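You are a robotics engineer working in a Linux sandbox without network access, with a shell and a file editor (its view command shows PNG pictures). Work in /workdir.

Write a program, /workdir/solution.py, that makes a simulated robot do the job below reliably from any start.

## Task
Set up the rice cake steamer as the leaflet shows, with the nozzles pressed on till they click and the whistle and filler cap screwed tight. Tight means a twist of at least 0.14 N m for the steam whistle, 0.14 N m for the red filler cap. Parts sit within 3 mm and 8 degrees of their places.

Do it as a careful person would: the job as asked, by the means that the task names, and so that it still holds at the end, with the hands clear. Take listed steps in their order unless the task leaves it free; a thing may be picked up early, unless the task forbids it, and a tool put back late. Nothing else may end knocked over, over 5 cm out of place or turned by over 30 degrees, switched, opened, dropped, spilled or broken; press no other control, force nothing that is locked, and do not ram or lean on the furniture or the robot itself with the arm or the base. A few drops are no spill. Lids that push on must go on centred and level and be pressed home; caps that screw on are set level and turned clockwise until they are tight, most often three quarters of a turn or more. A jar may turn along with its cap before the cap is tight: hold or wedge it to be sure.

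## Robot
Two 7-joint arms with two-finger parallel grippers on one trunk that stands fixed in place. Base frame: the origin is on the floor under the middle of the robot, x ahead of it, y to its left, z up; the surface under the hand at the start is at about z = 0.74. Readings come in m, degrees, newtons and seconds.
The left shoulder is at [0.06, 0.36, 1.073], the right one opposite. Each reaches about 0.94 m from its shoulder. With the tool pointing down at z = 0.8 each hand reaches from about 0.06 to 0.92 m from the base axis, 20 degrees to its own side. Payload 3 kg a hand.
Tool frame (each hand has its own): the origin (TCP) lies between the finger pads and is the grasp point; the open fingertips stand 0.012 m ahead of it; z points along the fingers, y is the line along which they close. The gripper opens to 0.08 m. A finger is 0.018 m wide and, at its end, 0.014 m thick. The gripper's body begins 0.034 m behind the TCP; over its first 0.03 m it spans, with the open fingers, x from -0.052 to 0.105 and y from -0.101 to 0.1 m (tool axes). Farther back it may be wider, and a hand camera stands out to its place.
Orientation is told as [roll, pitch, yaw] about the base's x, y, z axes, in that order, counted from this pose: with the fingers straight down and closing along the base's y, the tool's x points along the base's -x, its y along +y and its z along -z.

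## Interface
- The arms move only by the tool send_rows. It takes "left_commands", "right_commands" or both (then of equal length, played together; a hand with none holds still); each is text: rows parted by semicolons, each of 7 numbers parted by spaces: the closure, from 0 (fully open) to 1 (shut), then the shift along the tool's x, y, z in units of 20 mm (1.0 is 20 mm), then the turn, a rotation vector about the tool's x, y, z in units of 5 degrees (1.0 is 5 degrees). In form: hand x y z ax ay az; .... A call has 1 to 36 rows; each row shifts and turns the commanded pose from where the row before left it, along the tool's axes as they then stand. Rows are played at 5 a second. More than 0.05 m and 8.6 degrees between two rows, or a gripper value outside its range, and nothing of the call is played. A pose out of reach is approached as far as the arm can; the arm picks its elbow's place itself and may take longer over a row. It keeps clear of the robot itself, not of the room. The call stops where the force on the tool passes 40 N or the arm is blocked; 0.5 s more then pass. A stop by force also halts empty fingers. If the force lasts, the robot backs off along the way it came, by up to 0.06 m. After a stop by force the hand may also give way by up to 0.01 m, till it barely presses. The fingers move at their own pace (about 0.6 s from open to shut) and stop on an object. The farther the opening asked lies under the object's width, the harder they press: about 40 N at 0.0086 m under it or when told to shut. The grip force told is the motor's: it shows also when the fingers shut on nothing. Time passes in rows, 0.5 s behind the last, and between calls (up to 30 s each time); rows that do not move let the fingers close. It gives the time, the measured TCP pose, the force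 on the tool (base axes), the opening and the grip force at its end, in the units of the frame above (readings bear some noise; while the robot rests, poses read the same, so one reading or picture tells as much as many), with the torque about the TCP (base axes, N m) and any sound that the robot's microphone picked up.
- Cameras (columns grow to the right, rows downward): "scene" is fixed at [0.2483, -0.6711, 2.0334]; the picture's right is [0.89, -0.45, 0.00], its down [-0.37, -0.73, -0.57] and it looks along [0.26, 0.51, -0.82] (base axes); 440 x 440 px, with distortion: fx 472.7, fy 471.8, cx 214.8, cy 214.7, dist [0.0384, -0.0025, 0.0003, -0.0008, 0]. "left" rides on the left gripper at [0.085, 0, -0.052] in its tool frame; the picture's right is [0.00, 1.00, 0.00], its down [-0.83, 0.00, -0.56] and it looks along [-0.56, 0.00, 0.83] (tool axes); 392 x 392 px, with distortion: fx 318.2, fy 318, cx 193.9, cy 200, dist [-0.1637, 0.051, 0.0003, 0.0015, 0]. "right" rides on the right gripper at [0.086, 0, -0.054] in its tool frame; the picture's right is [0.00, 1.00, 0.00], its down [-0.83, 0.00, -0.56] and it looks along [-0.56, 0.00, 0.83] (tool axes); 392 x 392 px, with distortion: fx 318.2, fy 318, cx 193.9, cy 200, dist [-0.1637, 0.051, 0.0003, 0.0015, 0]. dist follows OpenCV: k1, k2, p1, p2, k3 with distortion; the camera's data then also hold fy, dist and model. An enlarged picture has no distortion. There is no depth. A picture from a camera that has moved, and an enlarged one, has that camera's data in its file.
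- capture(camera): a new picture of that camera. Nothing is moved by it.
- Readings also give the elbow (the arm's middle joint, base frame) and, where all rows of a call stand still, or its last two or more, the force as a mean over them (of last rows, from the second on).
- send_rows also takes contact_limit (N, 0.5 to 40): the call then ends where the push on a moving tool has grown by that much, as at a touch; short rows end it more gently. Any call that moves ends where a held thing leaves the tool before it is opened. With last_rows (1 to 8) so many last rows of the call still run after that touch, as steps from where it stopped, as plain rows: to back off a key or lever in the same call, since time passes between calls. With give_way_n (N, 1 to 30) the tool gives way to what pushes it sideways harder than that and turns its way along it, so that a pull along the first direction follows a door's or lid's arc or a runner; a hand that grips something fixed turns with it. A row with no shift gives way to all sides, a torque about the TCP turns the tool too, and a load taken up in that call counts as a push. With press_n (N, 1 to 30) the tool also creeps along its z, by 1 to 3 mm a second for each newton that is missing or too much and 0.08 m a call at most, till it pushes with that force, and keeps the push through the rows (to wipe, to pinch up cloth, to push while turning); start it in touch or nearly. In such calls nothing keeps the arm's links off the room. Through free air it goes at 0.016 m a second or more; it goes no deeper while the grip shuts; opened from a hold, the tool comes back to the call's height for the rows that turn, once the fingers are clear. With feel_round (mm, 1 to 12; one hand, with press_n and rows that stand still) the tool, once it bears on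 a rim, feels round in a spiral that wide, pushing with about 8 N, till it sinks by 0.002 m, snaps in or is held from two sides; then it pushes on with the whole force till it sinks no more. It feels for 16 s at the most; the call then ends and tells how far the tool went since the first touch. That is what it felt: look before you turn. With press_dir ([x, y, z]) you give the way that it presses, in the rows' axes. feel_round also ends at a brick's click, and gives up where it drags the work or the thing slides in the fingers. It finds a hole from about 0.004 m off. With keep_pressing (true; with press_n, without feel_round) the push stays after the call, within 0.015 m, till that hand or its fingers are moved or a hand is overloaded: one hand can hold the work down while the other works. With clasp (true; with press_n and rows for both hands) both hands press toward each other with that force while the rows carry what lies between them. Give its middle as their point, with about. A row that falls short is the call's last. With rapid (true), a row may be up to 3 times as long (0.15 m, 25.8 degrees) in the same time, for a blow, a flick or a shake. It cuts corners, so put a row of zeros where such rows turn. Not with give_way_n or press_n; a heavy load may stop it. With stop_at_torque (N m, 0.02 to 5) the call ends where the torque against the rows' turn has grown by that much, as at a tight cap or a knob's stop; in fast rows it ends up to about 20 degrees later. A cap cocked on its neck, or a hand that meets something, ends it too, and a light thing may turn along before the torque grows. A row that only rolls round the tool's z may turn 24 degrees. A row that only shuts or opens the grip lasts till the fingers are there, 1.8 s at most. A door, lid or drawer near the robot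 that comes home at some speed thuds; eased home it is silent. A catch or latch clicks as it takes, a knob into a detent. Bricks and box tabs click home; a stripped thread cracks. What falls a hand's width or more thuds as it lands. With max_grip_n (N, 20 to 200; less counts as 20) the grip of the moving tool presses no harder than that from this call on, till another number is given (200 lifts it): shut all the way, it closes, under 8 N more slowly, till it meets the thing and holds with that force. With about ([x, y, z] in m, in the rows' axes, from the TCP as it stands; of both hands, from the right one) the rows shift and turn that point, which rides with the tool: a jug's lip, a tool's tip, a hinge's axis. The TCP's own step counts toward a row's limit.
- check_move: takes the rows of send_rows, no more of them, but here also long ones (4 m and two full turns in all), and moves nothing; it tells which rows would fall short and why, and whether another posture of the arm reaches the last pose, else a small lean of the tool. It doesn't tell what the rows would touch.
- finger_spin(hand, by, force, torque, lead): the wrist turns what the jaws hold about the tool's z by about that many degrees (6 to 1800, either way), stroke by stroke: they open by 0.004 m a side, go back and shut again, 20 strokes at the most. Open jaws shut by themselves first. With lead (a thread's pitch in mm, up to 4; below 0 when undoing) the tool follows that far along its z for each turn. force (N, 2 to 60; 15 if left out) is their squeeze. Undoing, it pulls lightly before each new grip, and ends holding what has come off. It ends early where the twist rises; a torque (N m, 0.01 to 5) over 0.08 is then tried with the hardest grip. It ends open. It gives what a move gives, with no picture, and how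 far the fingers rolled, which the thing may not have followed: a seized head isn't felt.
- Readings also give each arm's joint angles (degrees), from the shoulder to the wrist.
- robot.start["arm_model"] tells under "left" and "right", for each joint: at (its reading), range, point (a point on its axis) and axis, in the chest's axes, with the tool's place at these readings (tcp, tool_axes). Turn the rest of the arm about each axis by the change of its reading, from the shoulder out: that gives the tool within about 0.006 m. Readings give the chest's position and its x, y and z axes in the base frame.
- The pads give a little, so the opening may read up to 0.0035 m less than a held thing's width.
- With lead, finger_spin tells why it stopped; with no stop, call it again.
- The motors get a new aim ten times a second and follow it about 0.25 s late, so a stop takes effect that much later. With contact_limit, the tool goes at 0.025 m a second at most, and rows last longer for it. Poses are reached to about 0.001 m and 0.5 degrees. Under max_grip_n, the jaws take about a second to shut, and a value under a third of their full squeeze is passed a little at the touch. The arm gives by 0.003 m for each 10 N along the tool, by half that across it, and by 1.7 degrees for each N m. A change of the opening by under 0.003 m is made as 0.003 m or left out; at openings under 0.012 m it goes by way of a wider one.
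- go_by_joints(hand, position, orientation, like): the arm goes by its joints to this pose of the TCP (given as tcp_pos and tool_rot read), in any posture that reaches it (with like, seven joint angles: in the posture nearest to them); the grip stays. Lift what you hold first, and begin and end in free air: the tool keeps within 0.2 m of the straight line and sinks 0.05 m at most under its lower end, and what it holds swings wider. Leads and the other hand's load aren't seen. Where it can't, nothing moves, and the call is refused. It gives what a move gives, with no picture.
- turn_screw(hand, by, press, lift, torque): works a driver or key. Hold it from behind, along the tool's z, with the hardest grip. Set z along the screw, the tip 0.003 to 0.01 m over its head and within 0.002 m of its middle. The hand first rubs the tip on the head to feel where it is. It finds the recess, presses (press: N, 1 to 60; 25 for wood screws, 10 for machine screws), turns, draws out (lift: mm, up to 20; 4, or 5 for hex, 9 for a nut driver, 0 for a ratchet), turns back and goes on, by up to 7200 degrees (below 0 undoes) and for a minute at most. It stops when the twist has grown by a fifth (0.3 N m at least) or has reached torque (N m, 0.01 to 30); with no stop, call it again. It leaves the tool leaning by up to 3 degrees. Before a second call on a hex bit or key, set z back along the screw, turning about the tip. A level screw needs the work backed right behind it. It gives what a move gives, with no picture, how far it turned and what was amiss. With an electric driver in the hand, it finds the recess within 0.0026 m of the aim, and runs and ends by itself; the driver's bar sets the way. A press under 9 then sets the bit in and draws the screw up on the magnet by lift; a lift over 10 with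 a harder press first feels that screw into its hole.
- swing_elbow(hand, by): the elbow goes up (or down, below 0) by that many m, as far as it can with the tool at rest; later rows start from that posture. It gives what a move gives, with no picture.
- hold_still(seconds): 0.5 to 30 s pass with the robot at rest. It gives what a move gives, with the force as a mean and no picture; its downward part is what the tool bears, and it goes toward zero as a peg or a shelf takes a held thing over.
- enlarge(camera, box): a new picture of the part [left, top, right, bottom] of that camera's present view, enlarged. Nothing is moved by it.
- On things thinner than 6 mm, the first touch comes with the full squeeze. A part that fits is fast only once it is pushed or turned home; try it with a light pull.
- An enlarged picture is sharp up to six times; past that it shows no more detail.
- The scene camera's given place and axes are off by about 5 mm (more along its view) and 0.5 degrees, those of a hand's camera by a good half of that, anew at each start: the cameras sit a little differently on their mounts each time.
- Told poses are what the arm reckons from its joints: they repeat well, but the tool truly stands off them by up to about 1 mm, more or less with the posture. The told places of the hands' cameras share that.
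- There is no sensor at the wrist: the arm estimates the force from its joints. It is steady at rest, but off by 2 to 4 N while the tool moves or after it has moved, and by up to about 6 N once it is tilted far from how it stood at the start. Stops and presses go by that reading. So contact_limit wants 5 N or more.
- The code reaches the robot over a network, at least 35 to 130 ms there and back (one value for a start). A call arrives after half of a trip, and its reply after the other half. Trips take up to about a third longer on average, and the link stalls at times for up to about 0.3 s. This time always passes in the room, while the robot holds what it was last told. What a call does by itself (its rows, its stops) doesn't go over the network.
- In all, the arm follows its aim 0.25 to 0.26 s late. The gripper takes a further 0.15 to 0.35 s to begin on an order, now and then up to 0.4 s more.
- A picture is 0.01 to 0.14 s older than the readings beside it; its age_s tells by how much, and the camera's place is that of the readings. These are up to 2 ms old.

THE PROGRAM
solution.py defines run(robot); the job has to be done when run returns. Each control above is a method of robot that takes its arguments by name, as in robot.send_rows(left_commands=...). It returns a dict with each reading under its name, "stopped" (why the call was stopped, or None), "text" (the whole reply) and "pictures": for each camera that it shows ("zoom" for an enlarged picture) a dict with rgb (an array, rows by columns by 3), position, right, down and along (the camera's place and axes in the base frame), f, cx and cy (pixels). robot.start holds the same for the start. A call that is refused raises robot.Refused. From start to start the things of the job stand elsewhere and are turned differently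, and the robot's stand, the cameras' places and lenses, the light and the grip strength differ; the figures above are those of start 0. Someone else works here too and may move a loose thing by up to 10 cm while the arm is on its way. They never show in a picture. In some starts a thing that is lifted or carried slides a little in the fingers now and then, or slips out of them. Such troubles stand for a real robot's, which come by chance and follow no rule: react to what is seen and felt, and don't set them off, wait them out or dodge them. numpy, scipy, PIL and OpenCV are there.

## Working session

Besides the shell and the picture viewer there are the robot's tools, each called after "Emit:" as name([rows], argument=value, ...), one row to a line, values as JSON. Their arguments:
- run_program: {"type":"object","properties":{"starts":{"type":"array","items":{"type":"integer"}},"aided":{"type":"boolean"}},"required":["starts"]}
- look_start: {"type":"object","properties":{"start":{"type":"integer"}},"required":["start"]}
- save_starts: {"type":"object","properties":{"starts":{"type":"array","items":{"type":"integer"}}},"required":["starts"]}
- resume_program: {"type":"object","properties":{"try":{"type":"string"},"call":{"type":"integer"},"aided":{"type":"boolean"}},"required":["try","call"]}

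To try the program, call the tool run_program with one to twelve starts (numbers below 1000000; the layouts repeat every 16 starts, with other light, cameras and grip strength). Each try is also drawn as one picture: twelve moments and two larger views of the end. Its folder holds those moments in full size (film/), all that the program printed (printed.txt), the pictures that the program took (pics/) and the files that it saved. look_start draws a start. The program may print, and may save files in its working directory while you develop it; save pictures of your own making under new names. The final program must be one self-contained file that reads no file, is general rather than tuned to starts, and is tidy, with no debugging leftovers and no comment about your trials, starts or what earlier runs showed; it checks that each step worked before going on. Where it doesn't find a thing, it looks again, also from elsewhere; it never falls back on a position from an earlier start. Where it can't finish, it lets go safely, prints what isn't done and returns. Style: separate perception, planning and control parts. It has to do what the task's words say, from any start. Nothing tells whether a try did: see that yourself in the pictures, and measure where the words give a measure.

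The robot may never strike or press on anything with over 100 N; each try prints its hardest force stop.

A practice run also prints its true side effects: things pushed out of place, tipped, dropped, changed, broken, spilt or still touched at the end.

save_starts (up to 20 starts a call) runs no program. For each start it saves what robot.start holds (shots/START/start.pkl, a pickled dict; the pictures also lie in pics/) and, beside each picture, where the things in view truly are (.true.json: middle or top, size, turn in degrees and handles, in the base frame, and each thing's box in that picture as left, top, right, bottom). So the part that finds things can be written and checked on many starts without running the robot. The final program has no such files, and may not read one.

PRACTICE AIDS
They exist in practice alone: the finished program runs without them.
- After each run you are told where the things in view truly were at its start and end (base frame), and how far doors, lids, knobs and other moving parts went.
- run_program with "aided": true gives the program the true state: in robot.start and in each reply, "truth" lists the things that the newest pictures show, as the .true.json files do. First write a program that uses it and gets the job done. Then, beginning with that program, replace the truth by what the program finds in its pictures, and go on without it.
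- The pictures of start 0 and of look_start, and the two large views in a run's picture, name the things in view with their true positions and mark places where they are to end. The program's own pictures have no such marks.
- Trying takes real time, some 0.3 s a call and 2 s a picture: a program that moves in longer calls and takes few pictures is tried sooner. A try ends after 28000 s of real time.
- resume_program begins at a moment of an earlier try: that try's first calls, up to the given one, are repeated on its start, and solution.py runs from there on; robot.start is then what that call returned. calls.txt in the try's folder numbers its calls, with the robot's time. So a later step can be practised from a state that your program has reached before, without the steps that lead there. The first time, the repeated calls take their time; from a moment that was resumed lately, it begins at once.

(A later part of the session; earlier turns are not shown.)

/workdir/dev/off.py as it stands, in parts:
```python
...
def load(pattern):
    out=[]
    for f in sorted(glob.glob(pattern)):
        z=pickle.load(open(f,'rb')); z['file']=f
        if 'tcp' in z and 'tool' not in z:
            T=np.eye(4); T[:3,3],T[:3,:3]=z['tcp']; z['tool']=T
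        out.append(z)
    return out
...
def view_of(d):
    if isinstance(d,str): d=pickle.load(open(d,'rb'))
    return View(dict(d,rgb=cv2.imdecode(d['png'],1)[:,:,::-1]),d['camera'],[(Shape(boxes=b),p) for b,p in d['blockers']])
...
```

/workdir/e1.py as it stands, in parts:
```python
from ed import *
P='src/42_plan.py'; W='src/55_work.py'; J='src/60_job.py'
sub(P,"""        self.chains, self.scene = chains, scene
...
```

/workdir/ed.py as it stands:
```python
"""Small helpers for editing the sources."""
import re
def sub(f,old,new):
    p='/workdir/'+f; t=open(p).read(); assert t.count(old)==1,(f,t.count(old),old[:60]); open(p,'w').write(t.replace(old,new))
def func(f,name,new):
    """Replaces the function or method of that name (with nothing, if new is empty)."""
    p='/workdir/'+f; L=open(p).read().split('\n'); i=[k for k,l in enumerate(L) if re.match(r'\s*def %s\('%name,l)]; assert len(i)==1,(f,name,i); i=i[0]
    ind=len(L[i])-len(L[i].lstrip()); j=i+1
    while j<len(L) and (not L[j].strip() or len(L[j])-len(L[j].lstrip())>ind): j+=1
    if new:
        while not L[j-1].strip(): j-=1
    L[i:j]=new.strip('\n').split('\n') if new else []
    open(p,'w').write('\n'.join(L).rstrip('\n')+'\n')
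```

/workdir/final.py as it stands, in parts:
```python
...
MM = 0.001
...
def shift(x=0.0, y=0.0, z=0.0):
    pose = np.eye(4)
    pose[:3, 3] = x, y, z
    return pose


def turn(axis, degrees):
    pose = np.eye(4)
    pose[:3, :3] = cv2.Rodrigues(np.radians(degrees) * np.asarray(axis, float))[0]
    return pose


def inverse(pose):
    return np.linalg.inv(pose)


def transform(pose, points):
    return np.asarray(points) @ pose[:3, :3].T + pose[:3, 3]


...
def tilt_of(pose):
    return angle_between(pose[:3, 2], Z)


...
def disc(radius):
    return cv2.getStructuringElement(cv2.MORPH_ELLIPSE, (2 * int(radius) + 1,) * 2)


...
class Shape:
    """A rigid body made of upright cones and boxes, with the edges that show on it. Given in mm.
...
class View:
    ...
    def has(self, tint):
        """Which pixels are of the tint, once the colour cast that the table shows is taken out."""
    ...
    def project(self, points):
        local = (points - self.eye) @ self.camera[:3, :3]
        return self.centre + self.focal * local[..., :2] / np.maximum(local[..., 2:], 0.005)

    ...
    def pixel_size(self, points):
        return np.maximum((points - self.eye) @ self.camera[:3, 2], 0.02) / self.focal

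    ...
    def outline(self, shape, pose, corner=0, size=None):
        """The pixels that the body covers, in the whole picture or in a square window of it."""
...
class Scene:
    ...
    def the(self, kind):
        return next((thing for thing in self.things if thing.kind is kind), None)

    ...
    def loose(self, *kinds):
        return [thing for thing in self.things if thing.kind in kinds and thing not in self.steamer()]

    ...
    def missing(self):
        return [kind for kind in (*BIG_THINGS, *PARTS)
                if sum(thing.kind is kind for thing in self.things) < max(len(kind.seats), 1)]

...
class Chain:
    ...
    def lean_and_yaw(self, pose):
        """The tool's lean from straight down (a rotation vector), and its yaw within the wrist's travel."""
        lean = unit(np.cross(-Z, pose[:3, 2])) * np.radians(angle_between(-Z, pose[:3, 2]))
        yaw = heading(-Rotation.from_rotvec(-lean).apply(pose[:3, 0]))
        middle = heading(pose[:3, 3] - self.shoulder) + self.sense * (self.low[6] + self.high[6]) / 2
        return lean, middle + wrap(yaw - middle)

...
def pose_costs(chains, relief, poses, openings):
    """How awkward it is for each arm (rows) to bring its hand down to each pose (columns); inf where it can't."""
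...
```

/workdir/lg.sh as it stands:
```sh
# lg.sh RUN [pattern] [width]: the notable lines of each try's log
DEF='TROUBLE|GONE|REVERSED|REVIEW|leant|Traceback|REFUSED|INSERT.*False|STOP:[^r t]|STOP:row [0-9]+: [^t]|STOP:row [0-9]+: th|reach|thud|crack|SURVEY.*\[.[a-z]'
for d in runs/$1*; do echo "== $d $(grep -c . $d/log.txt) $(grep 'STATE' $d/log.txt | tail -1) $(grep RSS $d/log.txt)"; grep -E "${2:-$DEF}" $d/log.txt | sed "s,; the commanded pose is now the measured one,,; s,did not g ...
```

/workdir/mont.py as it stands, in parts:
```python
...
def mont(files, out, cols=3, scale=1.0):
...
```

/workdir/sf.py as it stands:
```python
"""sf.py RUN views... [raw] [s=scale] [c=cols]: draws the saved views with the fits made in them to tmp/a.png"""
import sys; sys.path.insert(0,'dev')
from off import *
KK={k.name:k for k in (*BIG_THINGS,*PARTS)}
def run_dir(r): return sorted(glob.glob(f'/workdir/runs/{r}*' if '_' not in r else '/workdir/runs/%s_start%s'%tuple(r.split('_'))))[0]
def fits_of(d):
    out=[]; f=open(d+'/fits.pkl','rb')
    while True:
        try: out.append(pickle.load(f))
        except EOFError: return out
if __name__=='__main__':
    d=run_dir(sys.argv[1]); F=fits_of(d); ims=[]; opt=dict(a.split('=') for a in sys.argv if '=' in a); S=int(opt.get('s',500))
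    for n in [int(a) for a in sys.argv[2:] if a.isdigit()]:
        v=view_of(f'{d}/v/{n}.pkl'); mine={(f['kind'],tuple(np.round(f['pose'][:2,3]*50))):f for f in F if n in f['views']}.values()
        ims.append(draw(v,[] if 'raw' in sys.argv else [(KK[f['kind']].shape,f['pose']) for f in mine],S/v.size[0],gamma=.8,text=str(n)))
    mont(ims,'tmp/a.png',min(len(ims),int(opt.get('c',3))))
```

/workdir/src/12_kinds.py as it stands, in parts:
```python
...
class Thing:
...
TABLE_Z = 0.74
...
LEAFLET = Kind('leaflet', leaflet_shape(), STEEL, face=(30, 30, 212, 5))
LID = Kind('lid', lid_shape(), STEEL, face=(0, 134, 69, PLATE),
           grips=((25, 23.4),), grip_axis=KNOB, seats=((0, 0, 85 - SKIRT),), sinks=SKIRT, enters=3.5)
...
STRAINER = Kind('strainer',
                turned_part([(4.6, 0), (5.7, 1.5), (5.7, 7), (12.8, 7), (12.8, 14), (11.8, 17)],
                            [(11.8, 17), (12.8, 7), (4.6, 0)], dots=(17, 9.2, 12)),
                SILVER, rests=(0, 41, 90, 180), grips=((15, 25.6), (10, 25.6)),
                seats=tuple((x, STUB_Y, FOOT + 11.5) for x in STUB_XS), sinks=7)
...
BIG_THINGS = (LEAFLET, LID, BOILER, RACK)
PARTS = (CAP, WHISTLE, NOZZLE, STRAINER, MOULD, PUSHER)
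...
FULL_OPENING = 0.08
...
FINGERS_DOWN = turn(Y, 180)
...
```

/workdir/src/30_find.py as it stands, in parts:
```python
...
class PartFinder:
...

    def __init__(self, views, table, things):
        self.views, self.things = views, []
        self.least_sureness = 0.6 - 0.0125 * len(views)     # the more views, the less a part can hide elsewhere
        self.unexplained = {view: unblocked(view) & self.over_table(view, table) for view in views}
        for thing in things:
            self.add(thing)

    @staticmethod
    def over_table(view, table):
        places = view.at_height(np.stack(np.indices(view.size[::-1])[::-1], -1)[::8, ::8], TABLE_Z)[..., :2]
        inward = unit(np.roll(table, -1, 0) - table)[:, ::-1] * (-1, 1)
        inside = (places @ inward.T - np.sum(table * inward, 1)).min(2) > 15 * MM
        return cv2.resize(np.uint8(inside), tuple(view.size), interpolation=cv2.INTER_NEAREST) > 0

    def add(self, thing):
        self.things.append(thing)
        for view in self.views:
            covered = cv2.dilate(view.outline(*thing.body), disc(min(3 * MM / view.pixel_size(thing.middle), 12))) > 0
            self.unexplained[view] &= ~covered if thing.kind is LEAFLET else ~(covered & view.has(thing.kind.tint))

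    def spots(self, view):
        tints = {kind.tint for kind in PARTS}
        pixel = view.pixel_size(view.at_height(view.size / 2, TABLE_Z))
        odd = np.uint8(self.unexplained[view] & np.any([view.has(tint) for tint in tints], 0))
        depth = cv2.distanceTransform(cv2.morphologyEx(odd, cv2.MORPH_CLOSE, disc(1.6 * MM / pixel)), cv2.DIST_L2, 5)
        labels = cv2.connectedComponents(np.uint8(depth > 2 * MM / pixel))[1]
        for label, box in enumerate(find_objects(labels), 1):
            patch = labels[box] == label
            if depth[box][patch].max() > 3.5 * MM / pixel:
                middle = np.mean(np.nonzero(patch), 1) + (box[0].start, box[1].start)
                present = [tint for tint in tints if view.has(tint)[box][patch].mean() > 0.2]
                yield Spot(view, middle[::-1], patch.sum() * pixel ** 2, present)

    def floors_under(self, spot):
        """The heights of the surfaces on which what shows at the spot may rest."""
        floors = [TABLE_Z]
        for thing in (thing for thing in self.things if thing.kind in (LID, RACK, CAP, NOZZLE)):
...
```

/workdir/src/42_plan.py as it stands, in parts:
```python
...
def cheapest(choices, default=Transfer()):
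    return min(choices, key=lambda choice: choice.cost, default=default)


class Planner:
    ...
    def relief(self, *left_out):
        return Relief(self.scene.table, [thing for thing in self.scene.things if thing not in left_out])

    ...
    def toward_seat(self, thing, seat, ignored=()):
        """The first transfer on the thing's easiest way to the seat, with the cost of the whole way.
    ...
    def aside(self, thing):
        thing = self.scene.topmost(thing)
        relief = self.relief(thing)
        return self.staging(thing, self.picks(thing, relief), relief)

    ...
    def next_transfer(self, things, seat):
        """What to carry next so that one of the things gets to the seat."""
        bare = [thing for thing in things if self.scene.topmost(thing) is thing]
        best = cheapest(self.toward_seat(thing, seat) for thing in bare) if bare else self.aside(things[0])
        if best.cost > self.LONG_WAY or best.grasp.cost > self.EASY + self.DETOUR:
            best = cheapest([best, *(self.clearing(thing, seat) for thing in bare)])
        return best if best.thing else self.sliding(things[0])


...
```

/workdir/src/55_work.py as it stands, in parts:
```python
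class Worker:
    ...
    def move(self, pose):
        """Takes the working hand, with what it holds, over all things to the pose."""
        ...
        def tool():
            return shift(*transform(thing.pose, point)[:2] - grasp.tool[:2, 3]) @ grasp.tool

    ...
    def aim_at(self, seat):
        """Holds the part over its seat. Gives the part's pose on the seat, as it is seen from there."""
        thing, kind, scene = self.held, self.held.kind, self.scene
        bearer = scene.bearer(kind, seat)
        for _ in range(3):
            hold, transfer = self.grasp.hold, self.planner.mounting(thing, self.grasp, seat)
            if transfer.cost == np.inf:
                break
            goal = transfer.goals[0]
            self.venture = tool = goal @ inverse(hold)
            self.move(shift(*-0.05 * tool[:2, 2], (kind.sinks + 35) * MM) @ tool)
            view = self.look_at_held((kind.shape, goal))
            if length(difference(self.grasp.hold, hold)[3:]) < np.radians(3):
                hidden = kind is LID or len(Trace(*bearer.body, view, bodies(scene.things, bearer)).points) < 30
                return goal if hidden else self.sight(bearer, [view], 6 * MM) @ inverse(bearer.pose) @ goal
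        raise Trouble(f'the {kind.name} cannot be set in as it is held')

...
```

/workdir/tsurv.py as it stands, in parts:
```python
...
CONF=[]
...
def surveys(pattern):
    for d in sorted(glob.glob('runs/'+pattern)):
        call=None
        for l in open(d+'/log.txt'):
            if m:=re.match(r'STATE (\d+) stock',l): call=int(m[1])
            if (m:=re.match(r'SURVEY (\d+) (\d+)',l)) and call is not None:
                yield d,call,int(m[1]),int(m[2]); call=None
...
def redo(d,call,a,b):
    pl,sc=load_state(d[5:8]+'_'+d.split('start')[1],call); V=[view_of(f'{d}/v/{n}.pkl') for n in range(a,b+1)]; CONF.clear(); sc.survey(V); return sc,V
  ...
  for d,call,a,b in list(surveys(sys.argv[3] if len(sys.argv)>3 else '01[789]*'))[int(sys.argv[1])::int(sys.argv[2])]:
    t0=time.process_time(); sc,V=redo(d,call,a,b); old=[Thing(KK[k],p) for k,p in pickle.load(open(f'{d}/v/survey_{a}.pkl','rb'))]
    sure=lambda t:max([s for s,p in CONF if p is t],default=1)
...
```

Emit:
run_program(starts=[32,34,36,45], aided=true)

```text
start 32: the program ran to its end; ended at 2618 s after 2027 calls; force stops 0; side effects: none; picture: runs/020_start32/film.png
truly, at the start (base frame, m): steamer boiler middle [0.535, 0.176, 0.782], turned -2.0 degrees; steamer lid middle [0.755, 0.415, 0.76], turned -90.0 degrees; cake strainer middle [0.495, -0.131, 0.748], turned -65.0 degrees; bamboo mould middle [0.811, -0.265, 0.776], turned -147.0 degrees; cake strainer middle [0.592, -0.286, 0.748], turned 9.0 degrees; bamboo mould middle [0.456, -0.299, 0.776], turned -53.0 degrees; cake strainer middle [0.591, 0.013, 0.748], turned -149.0 degrees; bamboo mould middle [0.442, -0.379, 0.776], turned -153.0 degrees; cake strainer middle [0.59, -0.338, 0.748], turned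 70.0 degrees; bamboo mould middle [0.743, -0.235, 0.776], turned -5.0 degrees; cake pusher middle [0.653, -0.283, 0.803], turned -93.0 degrees; steam nozzle middle [0.572, 0.414, 0.749], turned -160.0 degrees; steam nozzle middle [0.783, 0.63, 0.749], turned 122.0 degrees; steam nozzle middle [0.641, 0.516, 0.749], turned 113.0 degrees; steam nozzle middle [0.499, 0.581, 0.749], turned -122.0 degrees; steam whistle middle [0.75, -0.132, 0.75], turned 114.0 degrees
truly, at the end (base frame, m): 
Trouble with the nozzle: the nozzle does not go into its place.
Trouble with the nozzle: the nozzle does not go into its place.
Trouble with the nozzle: the nozzle does not go into its place.
Trouble with the nozzle: the nozzle does not go into its place.
Trouble with the nozzle: the nozzle does not go into its place.
Trouble with the nozzle: the nozzle does not go into its place.
Trouble with the strainer: the strainer is not where it was.
Not done: nozzle 2 (the nozzle does not go into its place).
Not done: strainer 2 (its base is missing).
Not done: mould 2 (its base is missing).

start 34: the program ran to its end; ended at 2514 s after 2074 calls; force stops 0; side effects: none; picture: runs/020_start34/film.png
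truly, at the start (base frame, m): steamer boiler middle [0.585, 0.186, 0.782], turned 92.0 degrees; steamer lid middle [0.699, 0.574, 0.76], turned 149.0 degrees; cake strainer middle [0.839, -0.309, 0.748], turned -36.0 degrees; bamboo mould middle [0.75, 0.043, 0.776], turned -86.0 degrees; cake strainer middle [0.565, -0.228, 0.748], turned -171.0 degrees; bamboo mould middle [0.715, -0.31, 0.776], turned -92.0 degrees; cake strainer middle [0.73, 0.099, 0.748], turned 30.0 degrees; bamboo mould middle [0.397, 0.044, 0.776], turned 115.0 degrees; cake strainer middle [0.488, -0.07, 0.748], turned 27.0 degrees; bamboo mould middle [0.915, -0.277, 0.776], turned -28.0 degrees; cake pusher middle [0.608, -0.23, 0.803], turned -83.0 degrees; steam nozzle middle [0.344, 0.247, 0.749], turned -27.0 degrees; steam nozzle middle [0.718, 0.295, 0.749], turned 27.0 degrees; steam nozzle middle [0.498, 0.387, 0.749], turned 84.0 degrees; steam nozzle middle [0.436, 0.252, 0.749], turned 39.0 degrees; steam whistle middle [0.66, -0.145, 0.75], turned -47.0 degrees
truly, at the end (base frame, m): steamer boiler middle [0.585, 0.187, 0.782], turned 92.0 degrees; steamer lid middle [0.584, 0.186, 0.837], turned 92.0 degrees; bamboo mould middle [0.616, 0.156, 0.868], turned 24.0 degrees; cake strainer middle [0.617, 0.156, 0.848], turned 84.0 degrees; bamboo mould middle [0.915, -0.277, 0.776], turned -28.0 degrees; cake pusher middle [0.544, 0.292, 0.887], turned 122.0 degrees; steam nozzle middle [0.619, 0.097, 0.837], turned -152.0 degrees; steam whistle middle [0.548, 0.24, 0.858], turned -178.0 degrees; red filler cap middle [0.554, 0.095, 0.835], turned 151.0 degrees
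Trouble with the nozzle: the nozzle does not go into its place.
Trouble with the nozzle: the nozzle does not go into its place.
Trouble with the strainer: no strainer is to be seen.
Trouble with the strainer: no strainer is to be seen.
Trouble with the strainer: no strainer is to be seen.
Trouble with the strainer: no strainer is to be seen.
Trouble with the strainer: no strainer is to be seen.
Trouble with the strainer: no strainer is to be seen.
Not done: strainer 4 (no strainer is to be seen).
Not done: mould 4 (its base is missing).

start 36: the program ran to its end; ended at 3241 s after 2721 calls; force stops 0; side effects: none; picture: runs/020_start36/film.png
truly, at the start (base frame, m): steamer boiler middle [0.519, -0.042, 0.782], turned 158.0 degrees; steamer lid middle [0.845, 0.401, 0.76], turned -65.0 degrees; cake strainer middle [0.628, -0.512, 0.748], turned -72.0 degrees; bamboo mould middle [0.753, -0.116, 0.776], turned -172.0 degrees; cake strainer middle [0.731, -0.424, 0.748], turned -89.0 degrees; bamboo mould middle [0.554, -0.41, 0.776], turned -59.0 degrees; cake strainer middle [0.853, -0.298, 0.748], turned -95.0 degrees; bamboo mould middle [0.762, -0.479, 0.776], turned -153.0 degrees; cake strainer middle [0.746, -0.202, 0.748], turned 6.0 degrees; bamboo mould middle [0.531, -0.274, 0.776], turned -80.0 degrees; cake pusher middle [0.654, -0.408, 0.803], turned -94.0 degrees; steam nozzle middle [0.797, 0.023, 0.749], turned -29.0 degrees; steam nozzle middle [0.67, 0.226, 0.749], turned -175.0 degrees; steam nozzle middle [0.41, 0.291, 0.749], turned 46.0 degrees; steam whistle middle [0.465, -0.192, 0.75], turned -177.0 degrees; red filler cap middle [0.369, -0.333, 0.747], turned 135.0 degrees
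truly, at the end (base frame, m): steamer boiler middle [0.518, -0.043, 0.782], turned 157.0 degrees; steamer lid middle [0.519, -0.044, 0.837], turned 157.0 degrees; bamboo mould middle [0.615, -0.049, 0.868], turned -177.0 degrees; bamboo mould middle [0.557, -0.026, 0.868], turned -128.0 degrees; cake strainer middle [0.583, -0.045, 0.836], turned 67.0 degrees; bamboo mould middle [0.448, 0.15, 0.759], turned 81.0 degrees; cake strainer middle [0.504, -0.003, 0.848], turned -103.0 degrees; bamboo mould middle [0.503, -0.003, 0.868], turned -164.0 degrees; cake pusher middle [0.404, -0.035, 0.887], turned -41.0 degrees; steam nozzle middle [0.503, -0.003, 0.838], turned -127.0 degrees; steam nozzle middle [0.614, -0.049, 0.838], turned -70.0 degrees; steam nozzle middle [0.448, 0.021, 0.837], turned 156.0 degrees; red filler cap middle [0.589, -0.109, 0.835], turned 158.0 degrees
Trouble with the nozzle: the nozzle does not go into its place.
Trouble with the nozzle: the nozzle does not go into its place.
Trouble with the nozzle: the nozzle does not go into its place.
Trouble with the strainer: the right arm does not reach where it was sent.
Trouble with the strainer: no strainer is to be seen.
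Trouble with the strainer: no strainer is to be seen.
Trouble with the strainer: no strainer is to be seen.
Trouble with the strainer: no strainer is to be seen.
Trouble with the strainer: no strainer is to be seen.
Trouble with the strainer: no strainer is to be seen.
Trouble with the mould: the mould does not go into its place.
Trouble with the mould: the right arm did not get through (stopped in row 5 (right hand): the held thing left the tool; the commanded pose is now the measured one).
Not done: strainer 4 (no strainer is to be seen).
Not done: mould 4 (its base is missing).

start 45: the program ran to its end; ended at 2410 s after 1892 calls; force stops 0; side effects: none; picture: runs/020_start45/film.png
truly, at the start (base frame, m): steamer boiler middle [0.622, -0.014, 0.782], turned -5.0 degrees; steamer lid middle [0.858, 0.34, 0.76], turned -177.0 degrees; cake strainer middle [0.883, -0.369, 0.748], turned 112.0 degrees; bamboo mould middle [0.576, -0.235, 0.776], turned -126.0 degrees; cake strainer middle [0.928, -0.301, 0.748], turned 167.0 degrees; bamboo mould middle [0.776, -0.417, 0.776], turned 173.0 degrees; cake strainer middle [0.522, -0.335, 0.748], turned 119.0 degrees; bamboo mould middle [0.584, -0.428, 0.776], turned -5.0 degrees; cake strainer middle [0.78, -0.487, 0.748], turned 165.0 degrees; bamboo mould middle [0.538, -0.535, 0.776], turned 144.0 degrees; cake pusher middle [0.687, -0.422, 0.803], turned -94.0 degrees; steam nozzle middle [0.628, 0.43, 0.749], turned 87.0 degrees; steam nozzle middle [0.568, 0.185, 0.749], turned -84.0 degrees; steam nozzle middle [0.711, 0.461, 0.749], turned 24.0 degrees; steam nozzle middle [0.528, 0.42, 0.749], turned -63.0 degrees; steam whistle middle [0.856, -0.217, 0.75], turned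 -99.0 degrees
truly, at the end (base frame, m): 
Trouble with the nozzle: the nozzle does not go into its place.
Trouble with the nozzle: the nozzle does not go into its place.
Trouble with the nozzle: the nozzle does not go into its place.
Trouble with the nozzle: the nozzle does not go into its place.
Trouble with the nozzle: the nozzle does not go into its place.
Trouble with the nozzle: the nozzle does not go into its place.
Not done: nozzle 2 (the nozzle does not go into its place).
Not done: strainer 2 (its base is missing).
Not done: mould 2 (its base is missing).
```

```bash
cd /workdir; N=42 bash lg.sh 020 'VARIANT|ARRANGE|TROUBLE|GONE|REVERSED|REVIEW|leant|REFUSED|INSERT.*False|passed its|reach|thud|SURVEY.*\[.[a-z]|PLAN.* t([1-9][0-9]+) |PLAN lid|seated check.*False' 150 | grep -v "PLAN whistle.*mount"
```

```text
== runs/020_start32 1390 STATE 2027 end cpu 675 real 4206 
VARIANT 0 0.5349612874190649
ARRANGE nozzle [571.5 414.9 749.4] t0 -> nozzle [370.0 -90.0 767.9] t84
ARRANGE strainer [590.7 12.6 748.5] t0 -> strainer [450.0 0.0 758.9] t82
SURVEY 19 26 missing [] changed ['nozzle [400.9 -82.9 749.2] t180']
ARRANGE strainer [449.7 -4.7 752.8] t90 -> strainer [330.0 30.0 760.1] t140
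ARRANGE lid [755.0 414.6 760.6] t0 -> lid [529.7 29.3 811.7] t24
SURVEY 37 44 missing [] changed ['lid [530.5 28.6 810.6] t24', 'strainer [329.8 16.1 748.5] t180']
PLAN lid [529.9 28.3 811.1] t24 mount right lean0 op32 c1.4/4.9
ARRANGE nozzle [641.8 516.1 749.3] t0 -> nozzle [548.2 142.5 844.4] t0
ARRANGE strainer [494.5 -132.1 748.5] t0 -> strainer [493.3 144.5 838.6] t0
ARRANGED
SURVEY 80 87 missing ['strainer'] changed ['nozzle [546.8 143.4 835.7] t180']
SURVEY 80 103 missing ['strainer'] changed []
INSERT nozzle False [0.7 -0.1 18.4](0.0 -0.1 -0.2) lean1
INSERT nozzle False [0.5 0.0 18.2](-0.0 -0.0 0.4) lean1
INSERT nozzle False [0.2 -0.0 19.0](0.0 -0.4 -0.1) lean1
TROUBLE do the nozzle does not go into its place
SURVEY 145 152 missing ['strainer'] changed []
SURVEY 145 166 missing ['strainer'] changed []
PLAN nozzle [543.9 143.4 840.2] t13 mount right lean8 op36 c4.1/6.6
INSERT nozzle False [0.6 0.5 18.1](0.0 0.0 -0.3) lean5
INSERT nozzle False [0.4 0.0 18.7](0.1 0.1 0.2) lean6
INSERT nozzle False [0.2 0.0 19.1](-0.1 0.1 0.1) lean5
TROUBLE do the nozzle does not go into its place
SURVEY 181 188 missing ['strainer'] changed []
SURVEY 181 202 missing ['strainer'] changed []
INSERT nozzle False [0.2 -0.5 18.5](-0.0 -0.2 0.2) lean0
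INSERT nozzle False [0.8 0.1 18.1](-0.0 0.3 -0.1) lean1
INSERT nozzle False [0.8 0.1 18.4](-0.2 0.1 -0.2) lean1
TROUBLE do the nozzle does not go into its place
SURVEY 217 224 missing ['strainer'] changed []
SURVEY 217 238 missing ['strainer'] changed []
INSERT nozzle False [0.9 0.4 18.9](0.1 0.1 -0.2) lean0
INSERT nozzle False [0.6 -0.1 18.6](-0.0 -0.3 0.2) lean1
INSERT nozzle False [0.6 -0.4 18.3](0.2 0.2 0.0) lean1
TROUBLE do the nozzle does not go into its place
SURVEY 253 260 missing ['strainer'] changed []
SURVEY 253 274 missing ['strainer'] changed []
INSERT nozzle False [-0.2 0.6 18.6](-0.0 -0.1 0.0) lean0
INSERT nozzle False [0.4 0.6 18.0](0.0 -0.0 0.0) lean0
INSERT nozzle False [0.3 0.4 18.4](0.1 0.1 0.1) lean1
== runs/020_start34 1315 STATE 2074 end cpu 533 real 3945 
VARIANT 1 0.5848662432135732
ARRANGE nozzle [436.3 252.7 749.3] t0 -> nozzle [400.0 -190.0 767.9] t84
SURVEY 14 21 missing [] changed ['nozzle [428.0 -172.0 749.2] t180']
ARRANGE nozzle [426.6 -172.7 749.3] t180 -> nozzle [360.0 -120.0 756.3] t175
ARRANGE lid [699.9 573.9 760.9] t0 -> lid [457.4 455.5 772.2] t0
SURVEY 32 39 missing ['nozzle'] changed ['lid [457.0 455.0 766.7] t3']
SURVEY 32 47 missing ['nozzle'] changed []
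PLAN lid [457.1 455.1 767.0] t3 mount left lean0 op32 c2.4/4.2
SURVEY 57 64 missing [] changed ['nozzle [497.8 386.8 749.2] t0']
ARRANGE nozzle [343.8 247.6 749.3] t0 -> nozzle [616.6 200.1 845.1] t0
ARRANGE strainer [488.1 -69.9 748.5] t0 -> strainer [618.5 145.1 839.4] t0
ARRANGED
SURVEY 83 90 missing ['strainer'] changed ['nozzle [618.1 200.6 836.4] t0']
SURVEY 83 106 missing ['strainer'] changed []
INSERT nozzle False [0.2 0.1 22.9](0.0 -0.0 0.1) lean0
INSERT nozzle False [1.2 0.5 24.1](-0.1 0.3 -0.1) lean1
INSERT nozzle False [0.3 0.4 23.1](-0.1 -0.1 0.2) lean1
TROUBLE do the nozzle does not go into its place
SURVEY 148 155 missing ['strainer'] changed []
SURVEY 148 169 missing ['strainer'] changed []
INSERT nozzle False [1.9 0.2 21.6](-0.4 -0.4 0.1) lean1
INSERT nozzle False [1.1 0.7 23.2](-0.5 -0.2 0.1) lean5
INSERT nozzle False [1.6 0.2 24.5](-0.1 -0.3 -0.1) lean5
TROUBLE do the nozzle does not go into its place
SURVEY 185 192 missing ['strainer'] changed []
SURVEY 185 206 missing ['strainer'] changed []
INSERT nozzle False [0.6 1.1 20.2](-0.1 -0.2 -0.0) lean1
PLAN nozzle [617.7 197.3 836.2] t14 mount left lean0 op36 c3.2/6.5
PLAN nozzle [360.1 -120.5 749.3] t180 set down left lean38 op51 c6.6/29.7
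PLAN nozzle [429.9 -89.4 755.4] t120 mount left lean46 op36 c6.6/14.8
TROUBLE do no strainer is to be seen
SURVEY 253 260 missing ['strainer'] changed []
SURVEY 253 277 missing ['strainer'] changed []
TROUBLE do no strainer is to be seen
SURVEY 287 294 missing ['strainer'] changed []
SURVEY 287 311 missing ['strainer'] changed []
TROUBLE do no strainer is to be seen
SURVEY 321 328 missing ['strainer'] changed []
SURVEY 321 345 missing ['strainer'] changed []
TROUBLE do no strainer is to be seen
SURVEY 355 362 missing ['strainer'] changed []
== runs/020_start36 1728 STATE 2721 end cpu 832 real 5335 
VARIANT 2 0.5185603213563224
ARRANGE nozzle [410.6 291.0 749.3] t0 -> nozzle [540.0 160.0 767.9] t84
ARRANGE strainer [745.8 -202.8 748.5] t0 -> strainer [400.0 180.0 758.9] t82
SURVEY 19 26 missing [] changed ['nozzle [551.6 156.0 755.4] t120']
ARRANGE strainer [398.4 181.2 752.8] t90 -> strainer [330.0 140.0 760.1] t140
ARRANGE lid [846.2 402.0 762.1] t1 -> lid [462.9 -177.0 811.7] t24
SURVEY 37 44 missing ['whistle'] changed ['lid [462.8 -175.9 813.5] t26', 'strainer [319.9 147.3 748.5] t180']
SURVEY 37 52 missing ['whistle'] changed []
PLAN lid [462.8 -177.7 811.6] t24 mount left lean8 op32 c2.1/5.1
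SURVEY 62 69 missing [] changed ['whistle [465.2 -187.5 750.3] t96']
ARRANGE nozzle [670.9 226.3 749.3] t0 -> nozzle [519.0 -7.5 845.3] t0
ARRANGE strainer [853.0 -299.2 748.5] t0 -> strainer [569.9 -28.3 839.5] t0
ARRANGED
SURVEY 88 95 missing ['strainer'] changed ['nozzle [516.8 -6.3 840.6] t0']
SURVEY 88 111 missing ['strainer'] changed []
PLAN nozzle [520.5 -9.7 840.7] t15 mount left lean10 op36 c9.4/11.2
INSERT nozzle False [0.3 -0.2 18.0](0.1 0.2 0.1) lean1
INSERT nozzle False [0.7 -0.4 19.1](0.2 0.1 0.1) lean1
INSERT nozzle False [0.8 -0.3 17.1](-0.1 -0.2 -0.3) lean0
TROUBLE do the nozzle does not go into its place
SURVEY 154 161 missing ['strainer'] changed []
SURVEY 154 175 missing ['strainer'] changed []
INSERT nozzle False [0.9 -0.4 17.3](-0.1 0.1 -0.2) lean0
INSERT nozzle False [0.2 0.3 16.5](0.1 -0.2 0.2) lean3
INSERT nozzle False [0.1 -0.5 16.3](-0.2 -0.1 -0.1) lean4
TROUBLE do the nozzle does not go into its place
SURVEY 190 197 missing ['strainer'] changed []
SURVEY 190 211 missing ['strainer'] changed []
INSERT nozzle False [1.1 -0.9 15.6](-0.5 -0.3 -0.0) lean1
INSERT nozzle False [0.9 -0.3 16.6](-0.2 -0.4 0.1) lean1
INSERT nozzle False [1.7 -0.7 16.9](-0.2 -0.3 0.4) lean1
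TROUBLE do the nozzle does not go into its place
SURVEY 226 233 missing ['strainer'] changed []
SURVEY 226 247 missing ['strainer'] changed []
PLAN nozzle [552.2 155.4 755.4] t120 mount left lean46 op36 c6.4/14.9
PLAN strainer [319.9 145.7 748.5] t180 set down right lean26 op35 c4.6/26.3
PLAN strainer [400.0 192.7 752.8] t90 mount right lean26 op35 c3.7/10.4
  #1372 t1868 send r n21 [503.0 65.0 879.6] [21.3, 50.9, 89.9] F [-0.7, 0.7, -0.2] w24.1/38  right hand out of reach, approached as far as the arm can
TROUBLE do the right arm does not reach where it was sent
SURVEY 291 298 missing ['strainer'] changed []
SURVEY 291 314 missing ['strainer'] changed []
== runs/020_start45 1291 STATE 1892 end cpu 441 real 3746 
VARIANT 3 0.6222814030021034
ARRANGE nozzle [567.8 184.7 749.4] t0 -> nozzle [460.0 230.0 767.9] t84
SURVEY 14 21 missing [] changed ['nozzle [485.8 238.9 749.2] t180']
ARRANGE nozzle [485.3 239.2 749.3] t180 -> nozzle [420.0 160.0 756.3] t175
ARRANGE lid [857.4 340.9 760.3] t0 -> lid [628.8 470.4 772.2] t0
SURVEY 32 39 missing ['nozzle'] changed ['lid [629.0 471.7 771.4] t9']
SURVEY 32 47 missing ['nozzle'] changed []
PLAN lid [629.3 471.9 771.4] t9 mount left lean9 op32 c2.2/3.6
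SURVEY 57 64 missing [] changed ['nozzle [629.5 429.7 749.2] t0', 'nozzle [712.6 460.5 749.2] t0']
ARRANGE nozzle [528.6 420.5 749.3] t0 -> nozzle [631.9 -47.4 844.9] t0
TROUBLE arranging the left arm did not get through (stopped in row 5 (left hand): the held thing left the tool)
ARRANGE strainer [522.0 -335.0 748.5] t0 -> strainer [577.1 -42.8 839.1] t0
ARRANGED
SURVEY 81 88 missing ['strainer'] changed []
SURVEY 81 104 missing ['strainer'] changed []
INSERT nozzle False [0.3 0.1 18.8](0.0 0.0 -0.0) lean0
INSERT nozzle False [0.4 -0.8 18.2](0.2 -0.1 -0.1) lean0
INSERT nozzle False [0.4 -0.4 18.4](0.2 -0.2 0.2) lean0
TROUBLE do the nozzle does not go into its place
SURVEY 146 153 missing ['strainer'] changed []
SURVEY 146 167 missing ['strainer'] changed []
INSERT nozzle False [0.6 -0.2 17.6](-0.0 -0.0 0.3) lean0
INSERT nozzle False [1.4 -0.4 18.2](0.0 -0.1 -0.3) lean0
INSERT nozzle False [1.2 -0.4 18.1](-0.1 -0.2 0.1) lean2
TROUBLE do the nozzle does not go into its place
SURVEY 182 189 missing ['strainer'] changed []
SURVEY 182 203 missing ['strainer'] changed []
INSERT nozzle False [0.8 -0.5 17.9](0.1 0.1 0.0) lean0
INSERT nozzle False [0.7 -0.1 18.9](-0.1 0.0 -0.2) lean0
INSERT nozzle False [0.7 -0.4 18.6](0.1 0.2 0.2) lean0
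TROUBLE do the nozzle does not go into its place
SURVEY 218 225 missing ['strainer'] changed []
SURVEY 218 239 missing ['strainer'] changed []
INSERT nozzle False [0.9 0.4 17.9](-0.1 0.2 -0.1) lean0
INSERT nozzle False [0.4 -0.0 18.2](0.1 -0.2 0.0) lean0
INSERT nozzle False [0.9 0.1 18.3](0.3 -0.1 -0.0) lean1
TROUBLE do the nozzle does not go into its place
SURVEY 254 261 missing ['strainer'] changed []
SURVEY 254 275 missing ['strainer'] changed []
INSERT nozzle False [0.7 -0.2 18.4](0.1 0.1 0.0) lean0
INSERT nozzle False [1.7 -0.1 18.5](-0.1 0.1 -0.1) lean0
```

```bash
cd /workdir && cat > t30.py <<'E'
from sf import *
ims=[]
for r,a,vs in (('020_32',80,(81,88)),('020_34',253,(254,261)),('020_36',291,(296,299)),('020_45',81,(86,89))):
    d=run_dir(r); T=[Thing(KK[k],p) for k,p in pickle.load(open(f'{d}/v/survey_{a}.pkl','rb'))]; lid=[t for t in T if t.kind is LID][0]
    for n in vs:
        v=view_of(f'{d}/v/{n}.pkl'); P=transform(lid.pose,[-.03,-.02,.015]); c=np.int32(v.project(P)); h=int(.065/v.pixel_size(P))
        im=cv2.copyMakeBorder(v.rgb[:,:,::-1],h,h,h,h,0)[c[1]:c[1]+2*h,c[0]:c[0]+2*h]; im=cv2.resize(im,(380,380),interpolation=cv2.INTER_CUBIC); cv2.putText(im,'%s %d'%(r,n),(3,14),0,.5,(0,0,255)); ims.append(im)
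mont(ims,'tmp/a.png',4)
E
python3 t30.py; grep "#1372 " runs/020_start36/log.txt | cut -c1-330; grep -E "^PLAN.*nozzle.*t[0-9][0-9]|INSERT mould False|TROUBLE do the (mould|strainer|right)" runs/020_start3[26]/log.txt | cut -c10-160
```

```text
  #1372 t1868 send r n21 [503.0 65.0 879.6] [21.3, 50.9, 89.9] F [-0.7, 0.7, -0.2] w24.1/38  right hand out of reach, approached as far as the arm can: row 18 (row 18: the arm is stretched; short by 0.008 m and 4.0 degrees)
start32/log.txt:PLAN nozzle [543.9 143.4 840.2] t13 mount right lean8 op36 c4.1/6.6
start32/log.txt:TROUBLE do the strainer is not where it was
start36/log.txt:PLAN nozzle [520.5 -9.7 840.7] t15 mount left lean10 op36 c9.4/11.2
start36/log.txt:PLAN nozzle [552.2 155.4 755.4] t120 mount left lean46 op36 c6.4/14.9
start36/log.txt:TROUBLE do the right arm does not reach where it was sent
start36/log.txt:INSERT mould False [-1.1 2.7 12.7](-0.9 -0.1 -3.4) lean1
start36/log.txt:INSERT mould False [1.5 -5.6 11.5](0.5 -0.7 -2.0) lean3
start36/log.txt:INSERT mould False [8.3 -5.8 9.8](0.7 0.2 -2.5) lean5
start36/log.txt:TROUBLE do the mould does not go into its place
start36/log.txt:TROUBLE do the right arm did not get through (stopped in row 5 (right hand): the held thing left the tool; the commanded pose is now th
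```

View /workdir/tmp/a.png

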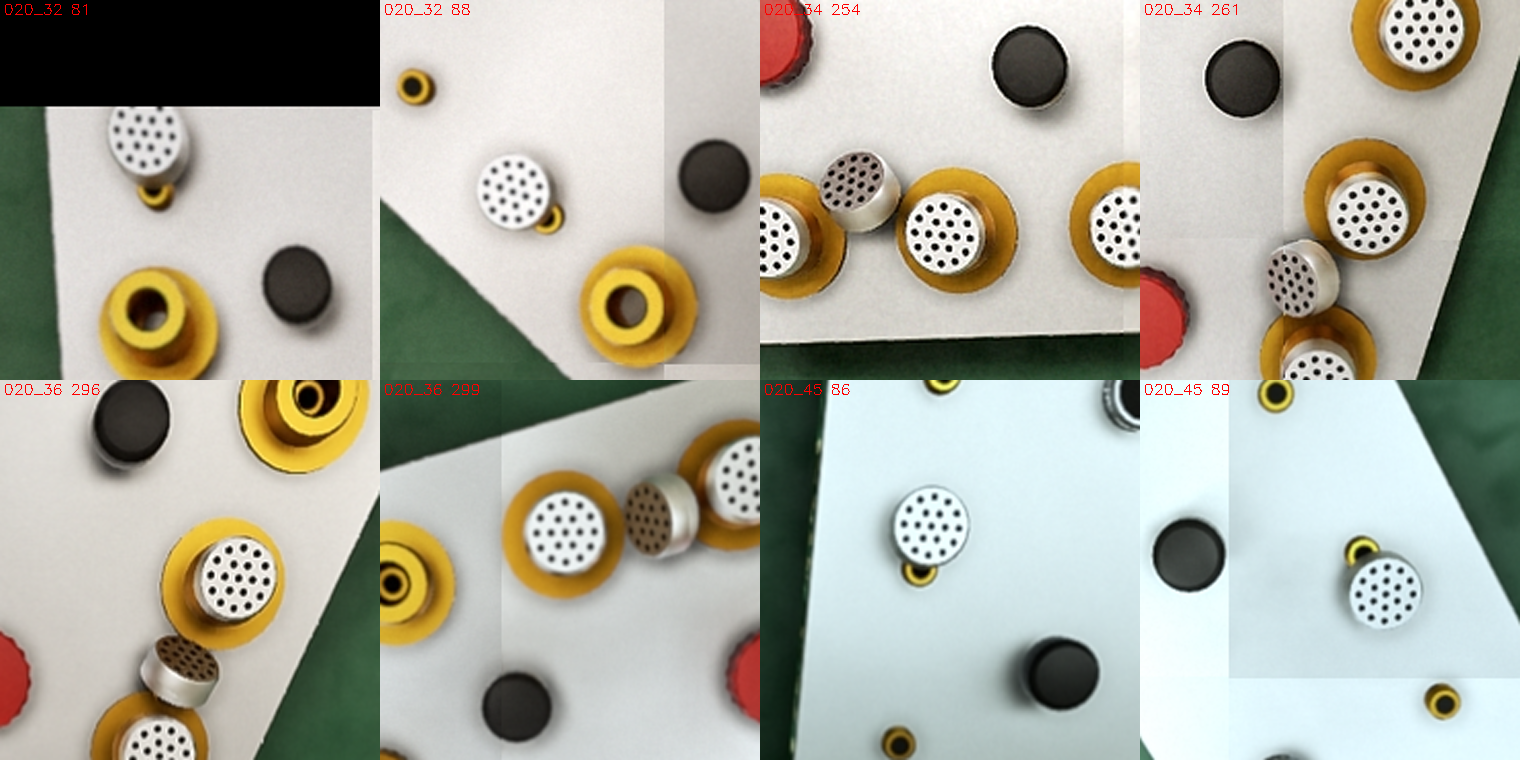

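```bash
cd /workdir && python3 - <<'E'
from ed import *
sub('src/30_find.py',"""        for thing in things:
            self.add(thing)
""","""        self.patterned = {view: self.patterns_on_lid(view, things) for view in views}
        for thing in things:
            self.add(thing)
""")
func('src/30_find.py','add','''
    @staticmethod
    def patterns_on_lid(view, things):
        """Where the lid's plain top shows edges close together: no tint tells a steel part from it."""
        patterned = np.zeros(view.size[::-1], np.uint8)
        for lid in (thing for thing in things if thing.kind is LID):
            grown = disc(min(4.5 * MM / view.pixel_size(lid.middle), 14))
            plate = cv2.erode(view.outline(Shape(boxes=LID.shape.boxes[0] / MM), lid.pose), grown)
            posts = cv2.dilate(view.outline(Shape(LID.shape.cones / MM), lid.pose), grown)
            edges = cv2.morphologyEx(view.lab[..., 0], cv2.MORPH_GRADIENT, disc(1)) > 4
            patterned = cv2.morphologyEx(edges * plate * (1 - posts), cv2.MORPH_CLOSE, grown)
            patterned = cv2.morphologyEx(patterned, cv2.MORPH_OPEN, grown)
        return patterned > 0

    def add(self, thing):
        self.things.append(thing)
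        for view in self.views:
            covered = cv2.dilate(view.outline(*thing.body), disc(min(3 * MM / view.pixel_size(thing.middle), 12))) > 0
            if thing.kind in BIG_THINGS:
                covered &= ~self.patterned[view]
            self.unexplained[view] &= ~covered if thing.kind is LEAFLET else ~(covered & view.has(thing.kind.tint))
''')
func('src/42_plan.py','vantage','''
    def first_in_reach(self, side, poses, opening, *left_out):
        costs = pose_costs([self.chains[side]], self.relief(*left_out), poses, opening)[0]
        return next((pose for pose, cost in zip(poses, costs) if cost < np.inf), poses[-1])

    def vantage(self, grasp):
        """A pose from which the hand's camera overlooks the place of the grasp: a high, upright one if that can be."""
        yaw = self.chains[grasp.side].lean_and_yaw(grasp.tool)[1]
        upright = shift(*grasp.tool[:3, 3]) @ turn(Z, yaw) @ FINGERS_DOWN
        poses = [shift(z=height) @ pose for height in (0.16, 0.11, 0.06) for pose in (upright, grasp.tool)]
        return self.first_in_reach(grasp.side, poses, FULL_OPENING)

    def hover(self, thing, grasp, tool):
        """A pose over that of the tool, from which the camera sees both the held part and its seat."""
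        poses = [shift(*-back * tool[:2, 2], (thing.kind.sinks + 35) * MM) @ tool for back in (0.05, 0)]
        return self.first_in_reach(grasp.side, poses, grasp.width, thing)
''')
sub('src/55_work.py',"""            self.venture = tool = goal @ inverse(hold)
            self.move(shift(*-0.05 * tool[:2, 2], (kind.sinks + 35) * MM) @ tool)
""","""            self.venture = goal @ inverse(hold)
            self.move(self.planner.hover(thing, self.grasp, self.venture))
""")
sub('src/42_plan.py','''        """What to carry next so that one of the things gets to the seat."""
''','''        """What to carry next so that one of the things gets to the seat. What lies loose on the lid goes first."""
        strays = [thing for thing in self.scene.loose(*PARTS) if thing.bottom > TABLE_Z + 0.06]
        best = cheapest(self.toward_seat(stray, seat) if stray.kind is things[0].kind else self.aside(stray)
                        for stray in strays)
        if best.thing:
            return best
''')
E
cat > t31.py <<'E'
from tsurv import *
from tdrop import attempt
for d,call,a,b in list(surveys('020*'))[int(sys.argv[1])::2]:
    old=pickle.load(open(f'{d}/v/survey_{a}.pkl','rb'))
    if sum(k=='strainer' for k,p in old)==4 or a>330: continue
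    t0=time.process_time(); sc,V=redo(d,call,a,b); sure=lambda t:max([s for s,p in CONF if p is t],default=1); L=inverse(sc.the(LID).pose)
    print(d[-2:],call,a,'%.0fs'%(time.process_time()-t0),[k.name for k in sc.missing()],['%s %s t%.0f s%.2f'%(t.kind.name[:4],np.int32(transform(L,t.middle)*1e3),tilt_of(t.pose),sure(t)) for t in sc.loose(*PARTS) if t.bottom>.76], 'best %.2f'%max([s for s,p in CONF if p.kind is STRAINER and p.bottom>.8],default=-1),flush=True)
E
export OMP_NUM_THREADS=1 OPENBLAS_NUM_THREADS=1; python3 t31.py 0 > tmp/o1 2>&1 & timeout 560 python3 t31.py 1 > tmp/o2 2>&1; wait; cat tmp/o1 tmp/o2 | sort -n -k1,1 -k2,2
```

```text
32 408 80 21s [] ['stra [-43 -31  18] t0 s0.72', 'nozz [ 11 -31  19] t180 s0.73'] best 0.72
32 712 145 17s [] ['stra [-45 -32  18] t0 s0.73', 'nozz [ 11 -31  19] t0 s0.67'] best 0.73
32 871 181 13s [] ['stra [-46 -31  18] t0 s0.71'] best 0.71
32 1030 217 12s [] ['stra [-46 -31  18] t0 s0.72'] best 0.72
32 1189 253 12s [] ['stra [-46 -31  18] t0 s0.74'] best 0.74
32 1348 289 12s [] ['stra [-46 -30  18] t0 s0.74'] best 0.74
32 1507 325 11s [] ['stra [-47 -30  18] t0 s0.71'] best 0.71
34 427 83 18s [] ['nozz [ 13 -33  19] t0 s0.73', 'stra [-47 -26  19] t41 s0.52'] best 0.52
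34 737 148 29s [] ['nozz [ 10 -34  19] t0 s0.73', 'stra [ 20 -40  41] t90 s0.51'] best 0.56
34 896 185 26s ['strainer'] ['nozz [ 12 -33  19] t0 s0.73'] best 0.49
34 1206 253 15s [] ['stra [-59 -19  19] t41 s0.63'] best 0.63
34 1331 287 13s [] ['stra [-59 -20  19] t41 s0.62'] best 0.62
34 1456 321 14s [] ['stra [-59 -20  19] t41 s0.62'] best 0.62
36 453 88 22s [] ['nozz [ 15 -32  23] t0 s0.69', 'stra [-42 -32  18] t0 s0.47'] best 0.47
36 764 154 20s ['strainer'] [] best 0.56
36 923 190 19s ['strainer'] [] best 0.58
36 1083 226 14s [] ['stra [-57 -30  18] t0 s0.47'] best 0.55
36 1379 291 24s ['strainer'] [] best 0.57
36 1529 329 27s ['strainer'] [] best 0.68
45 423 81 11s [] ['stra [-42 -31  18] t0 s0.71'] best 0.71
45 733 146 12s [] ['stra [-48 -32  38] t0 s0.63'] best 0.63
45 892 182 13s [] ['stra [-45 -32  18] t0 s0.68'] best 0.68
45 1051 218 11s [] ['stra [-44 -32  18] t0 s0.69'] best 0.69
45 1210 254 11s [] ['stra [-43 -33  18] t0 s0.71'] best 0.71
45 1369 290 10s [] ['stra [-44 -32  18] t0 s0.70'] best 0.70
45 1528 326 11s [] ['stra [-44 -33  18] t0 s0.69'] best 0.69
```

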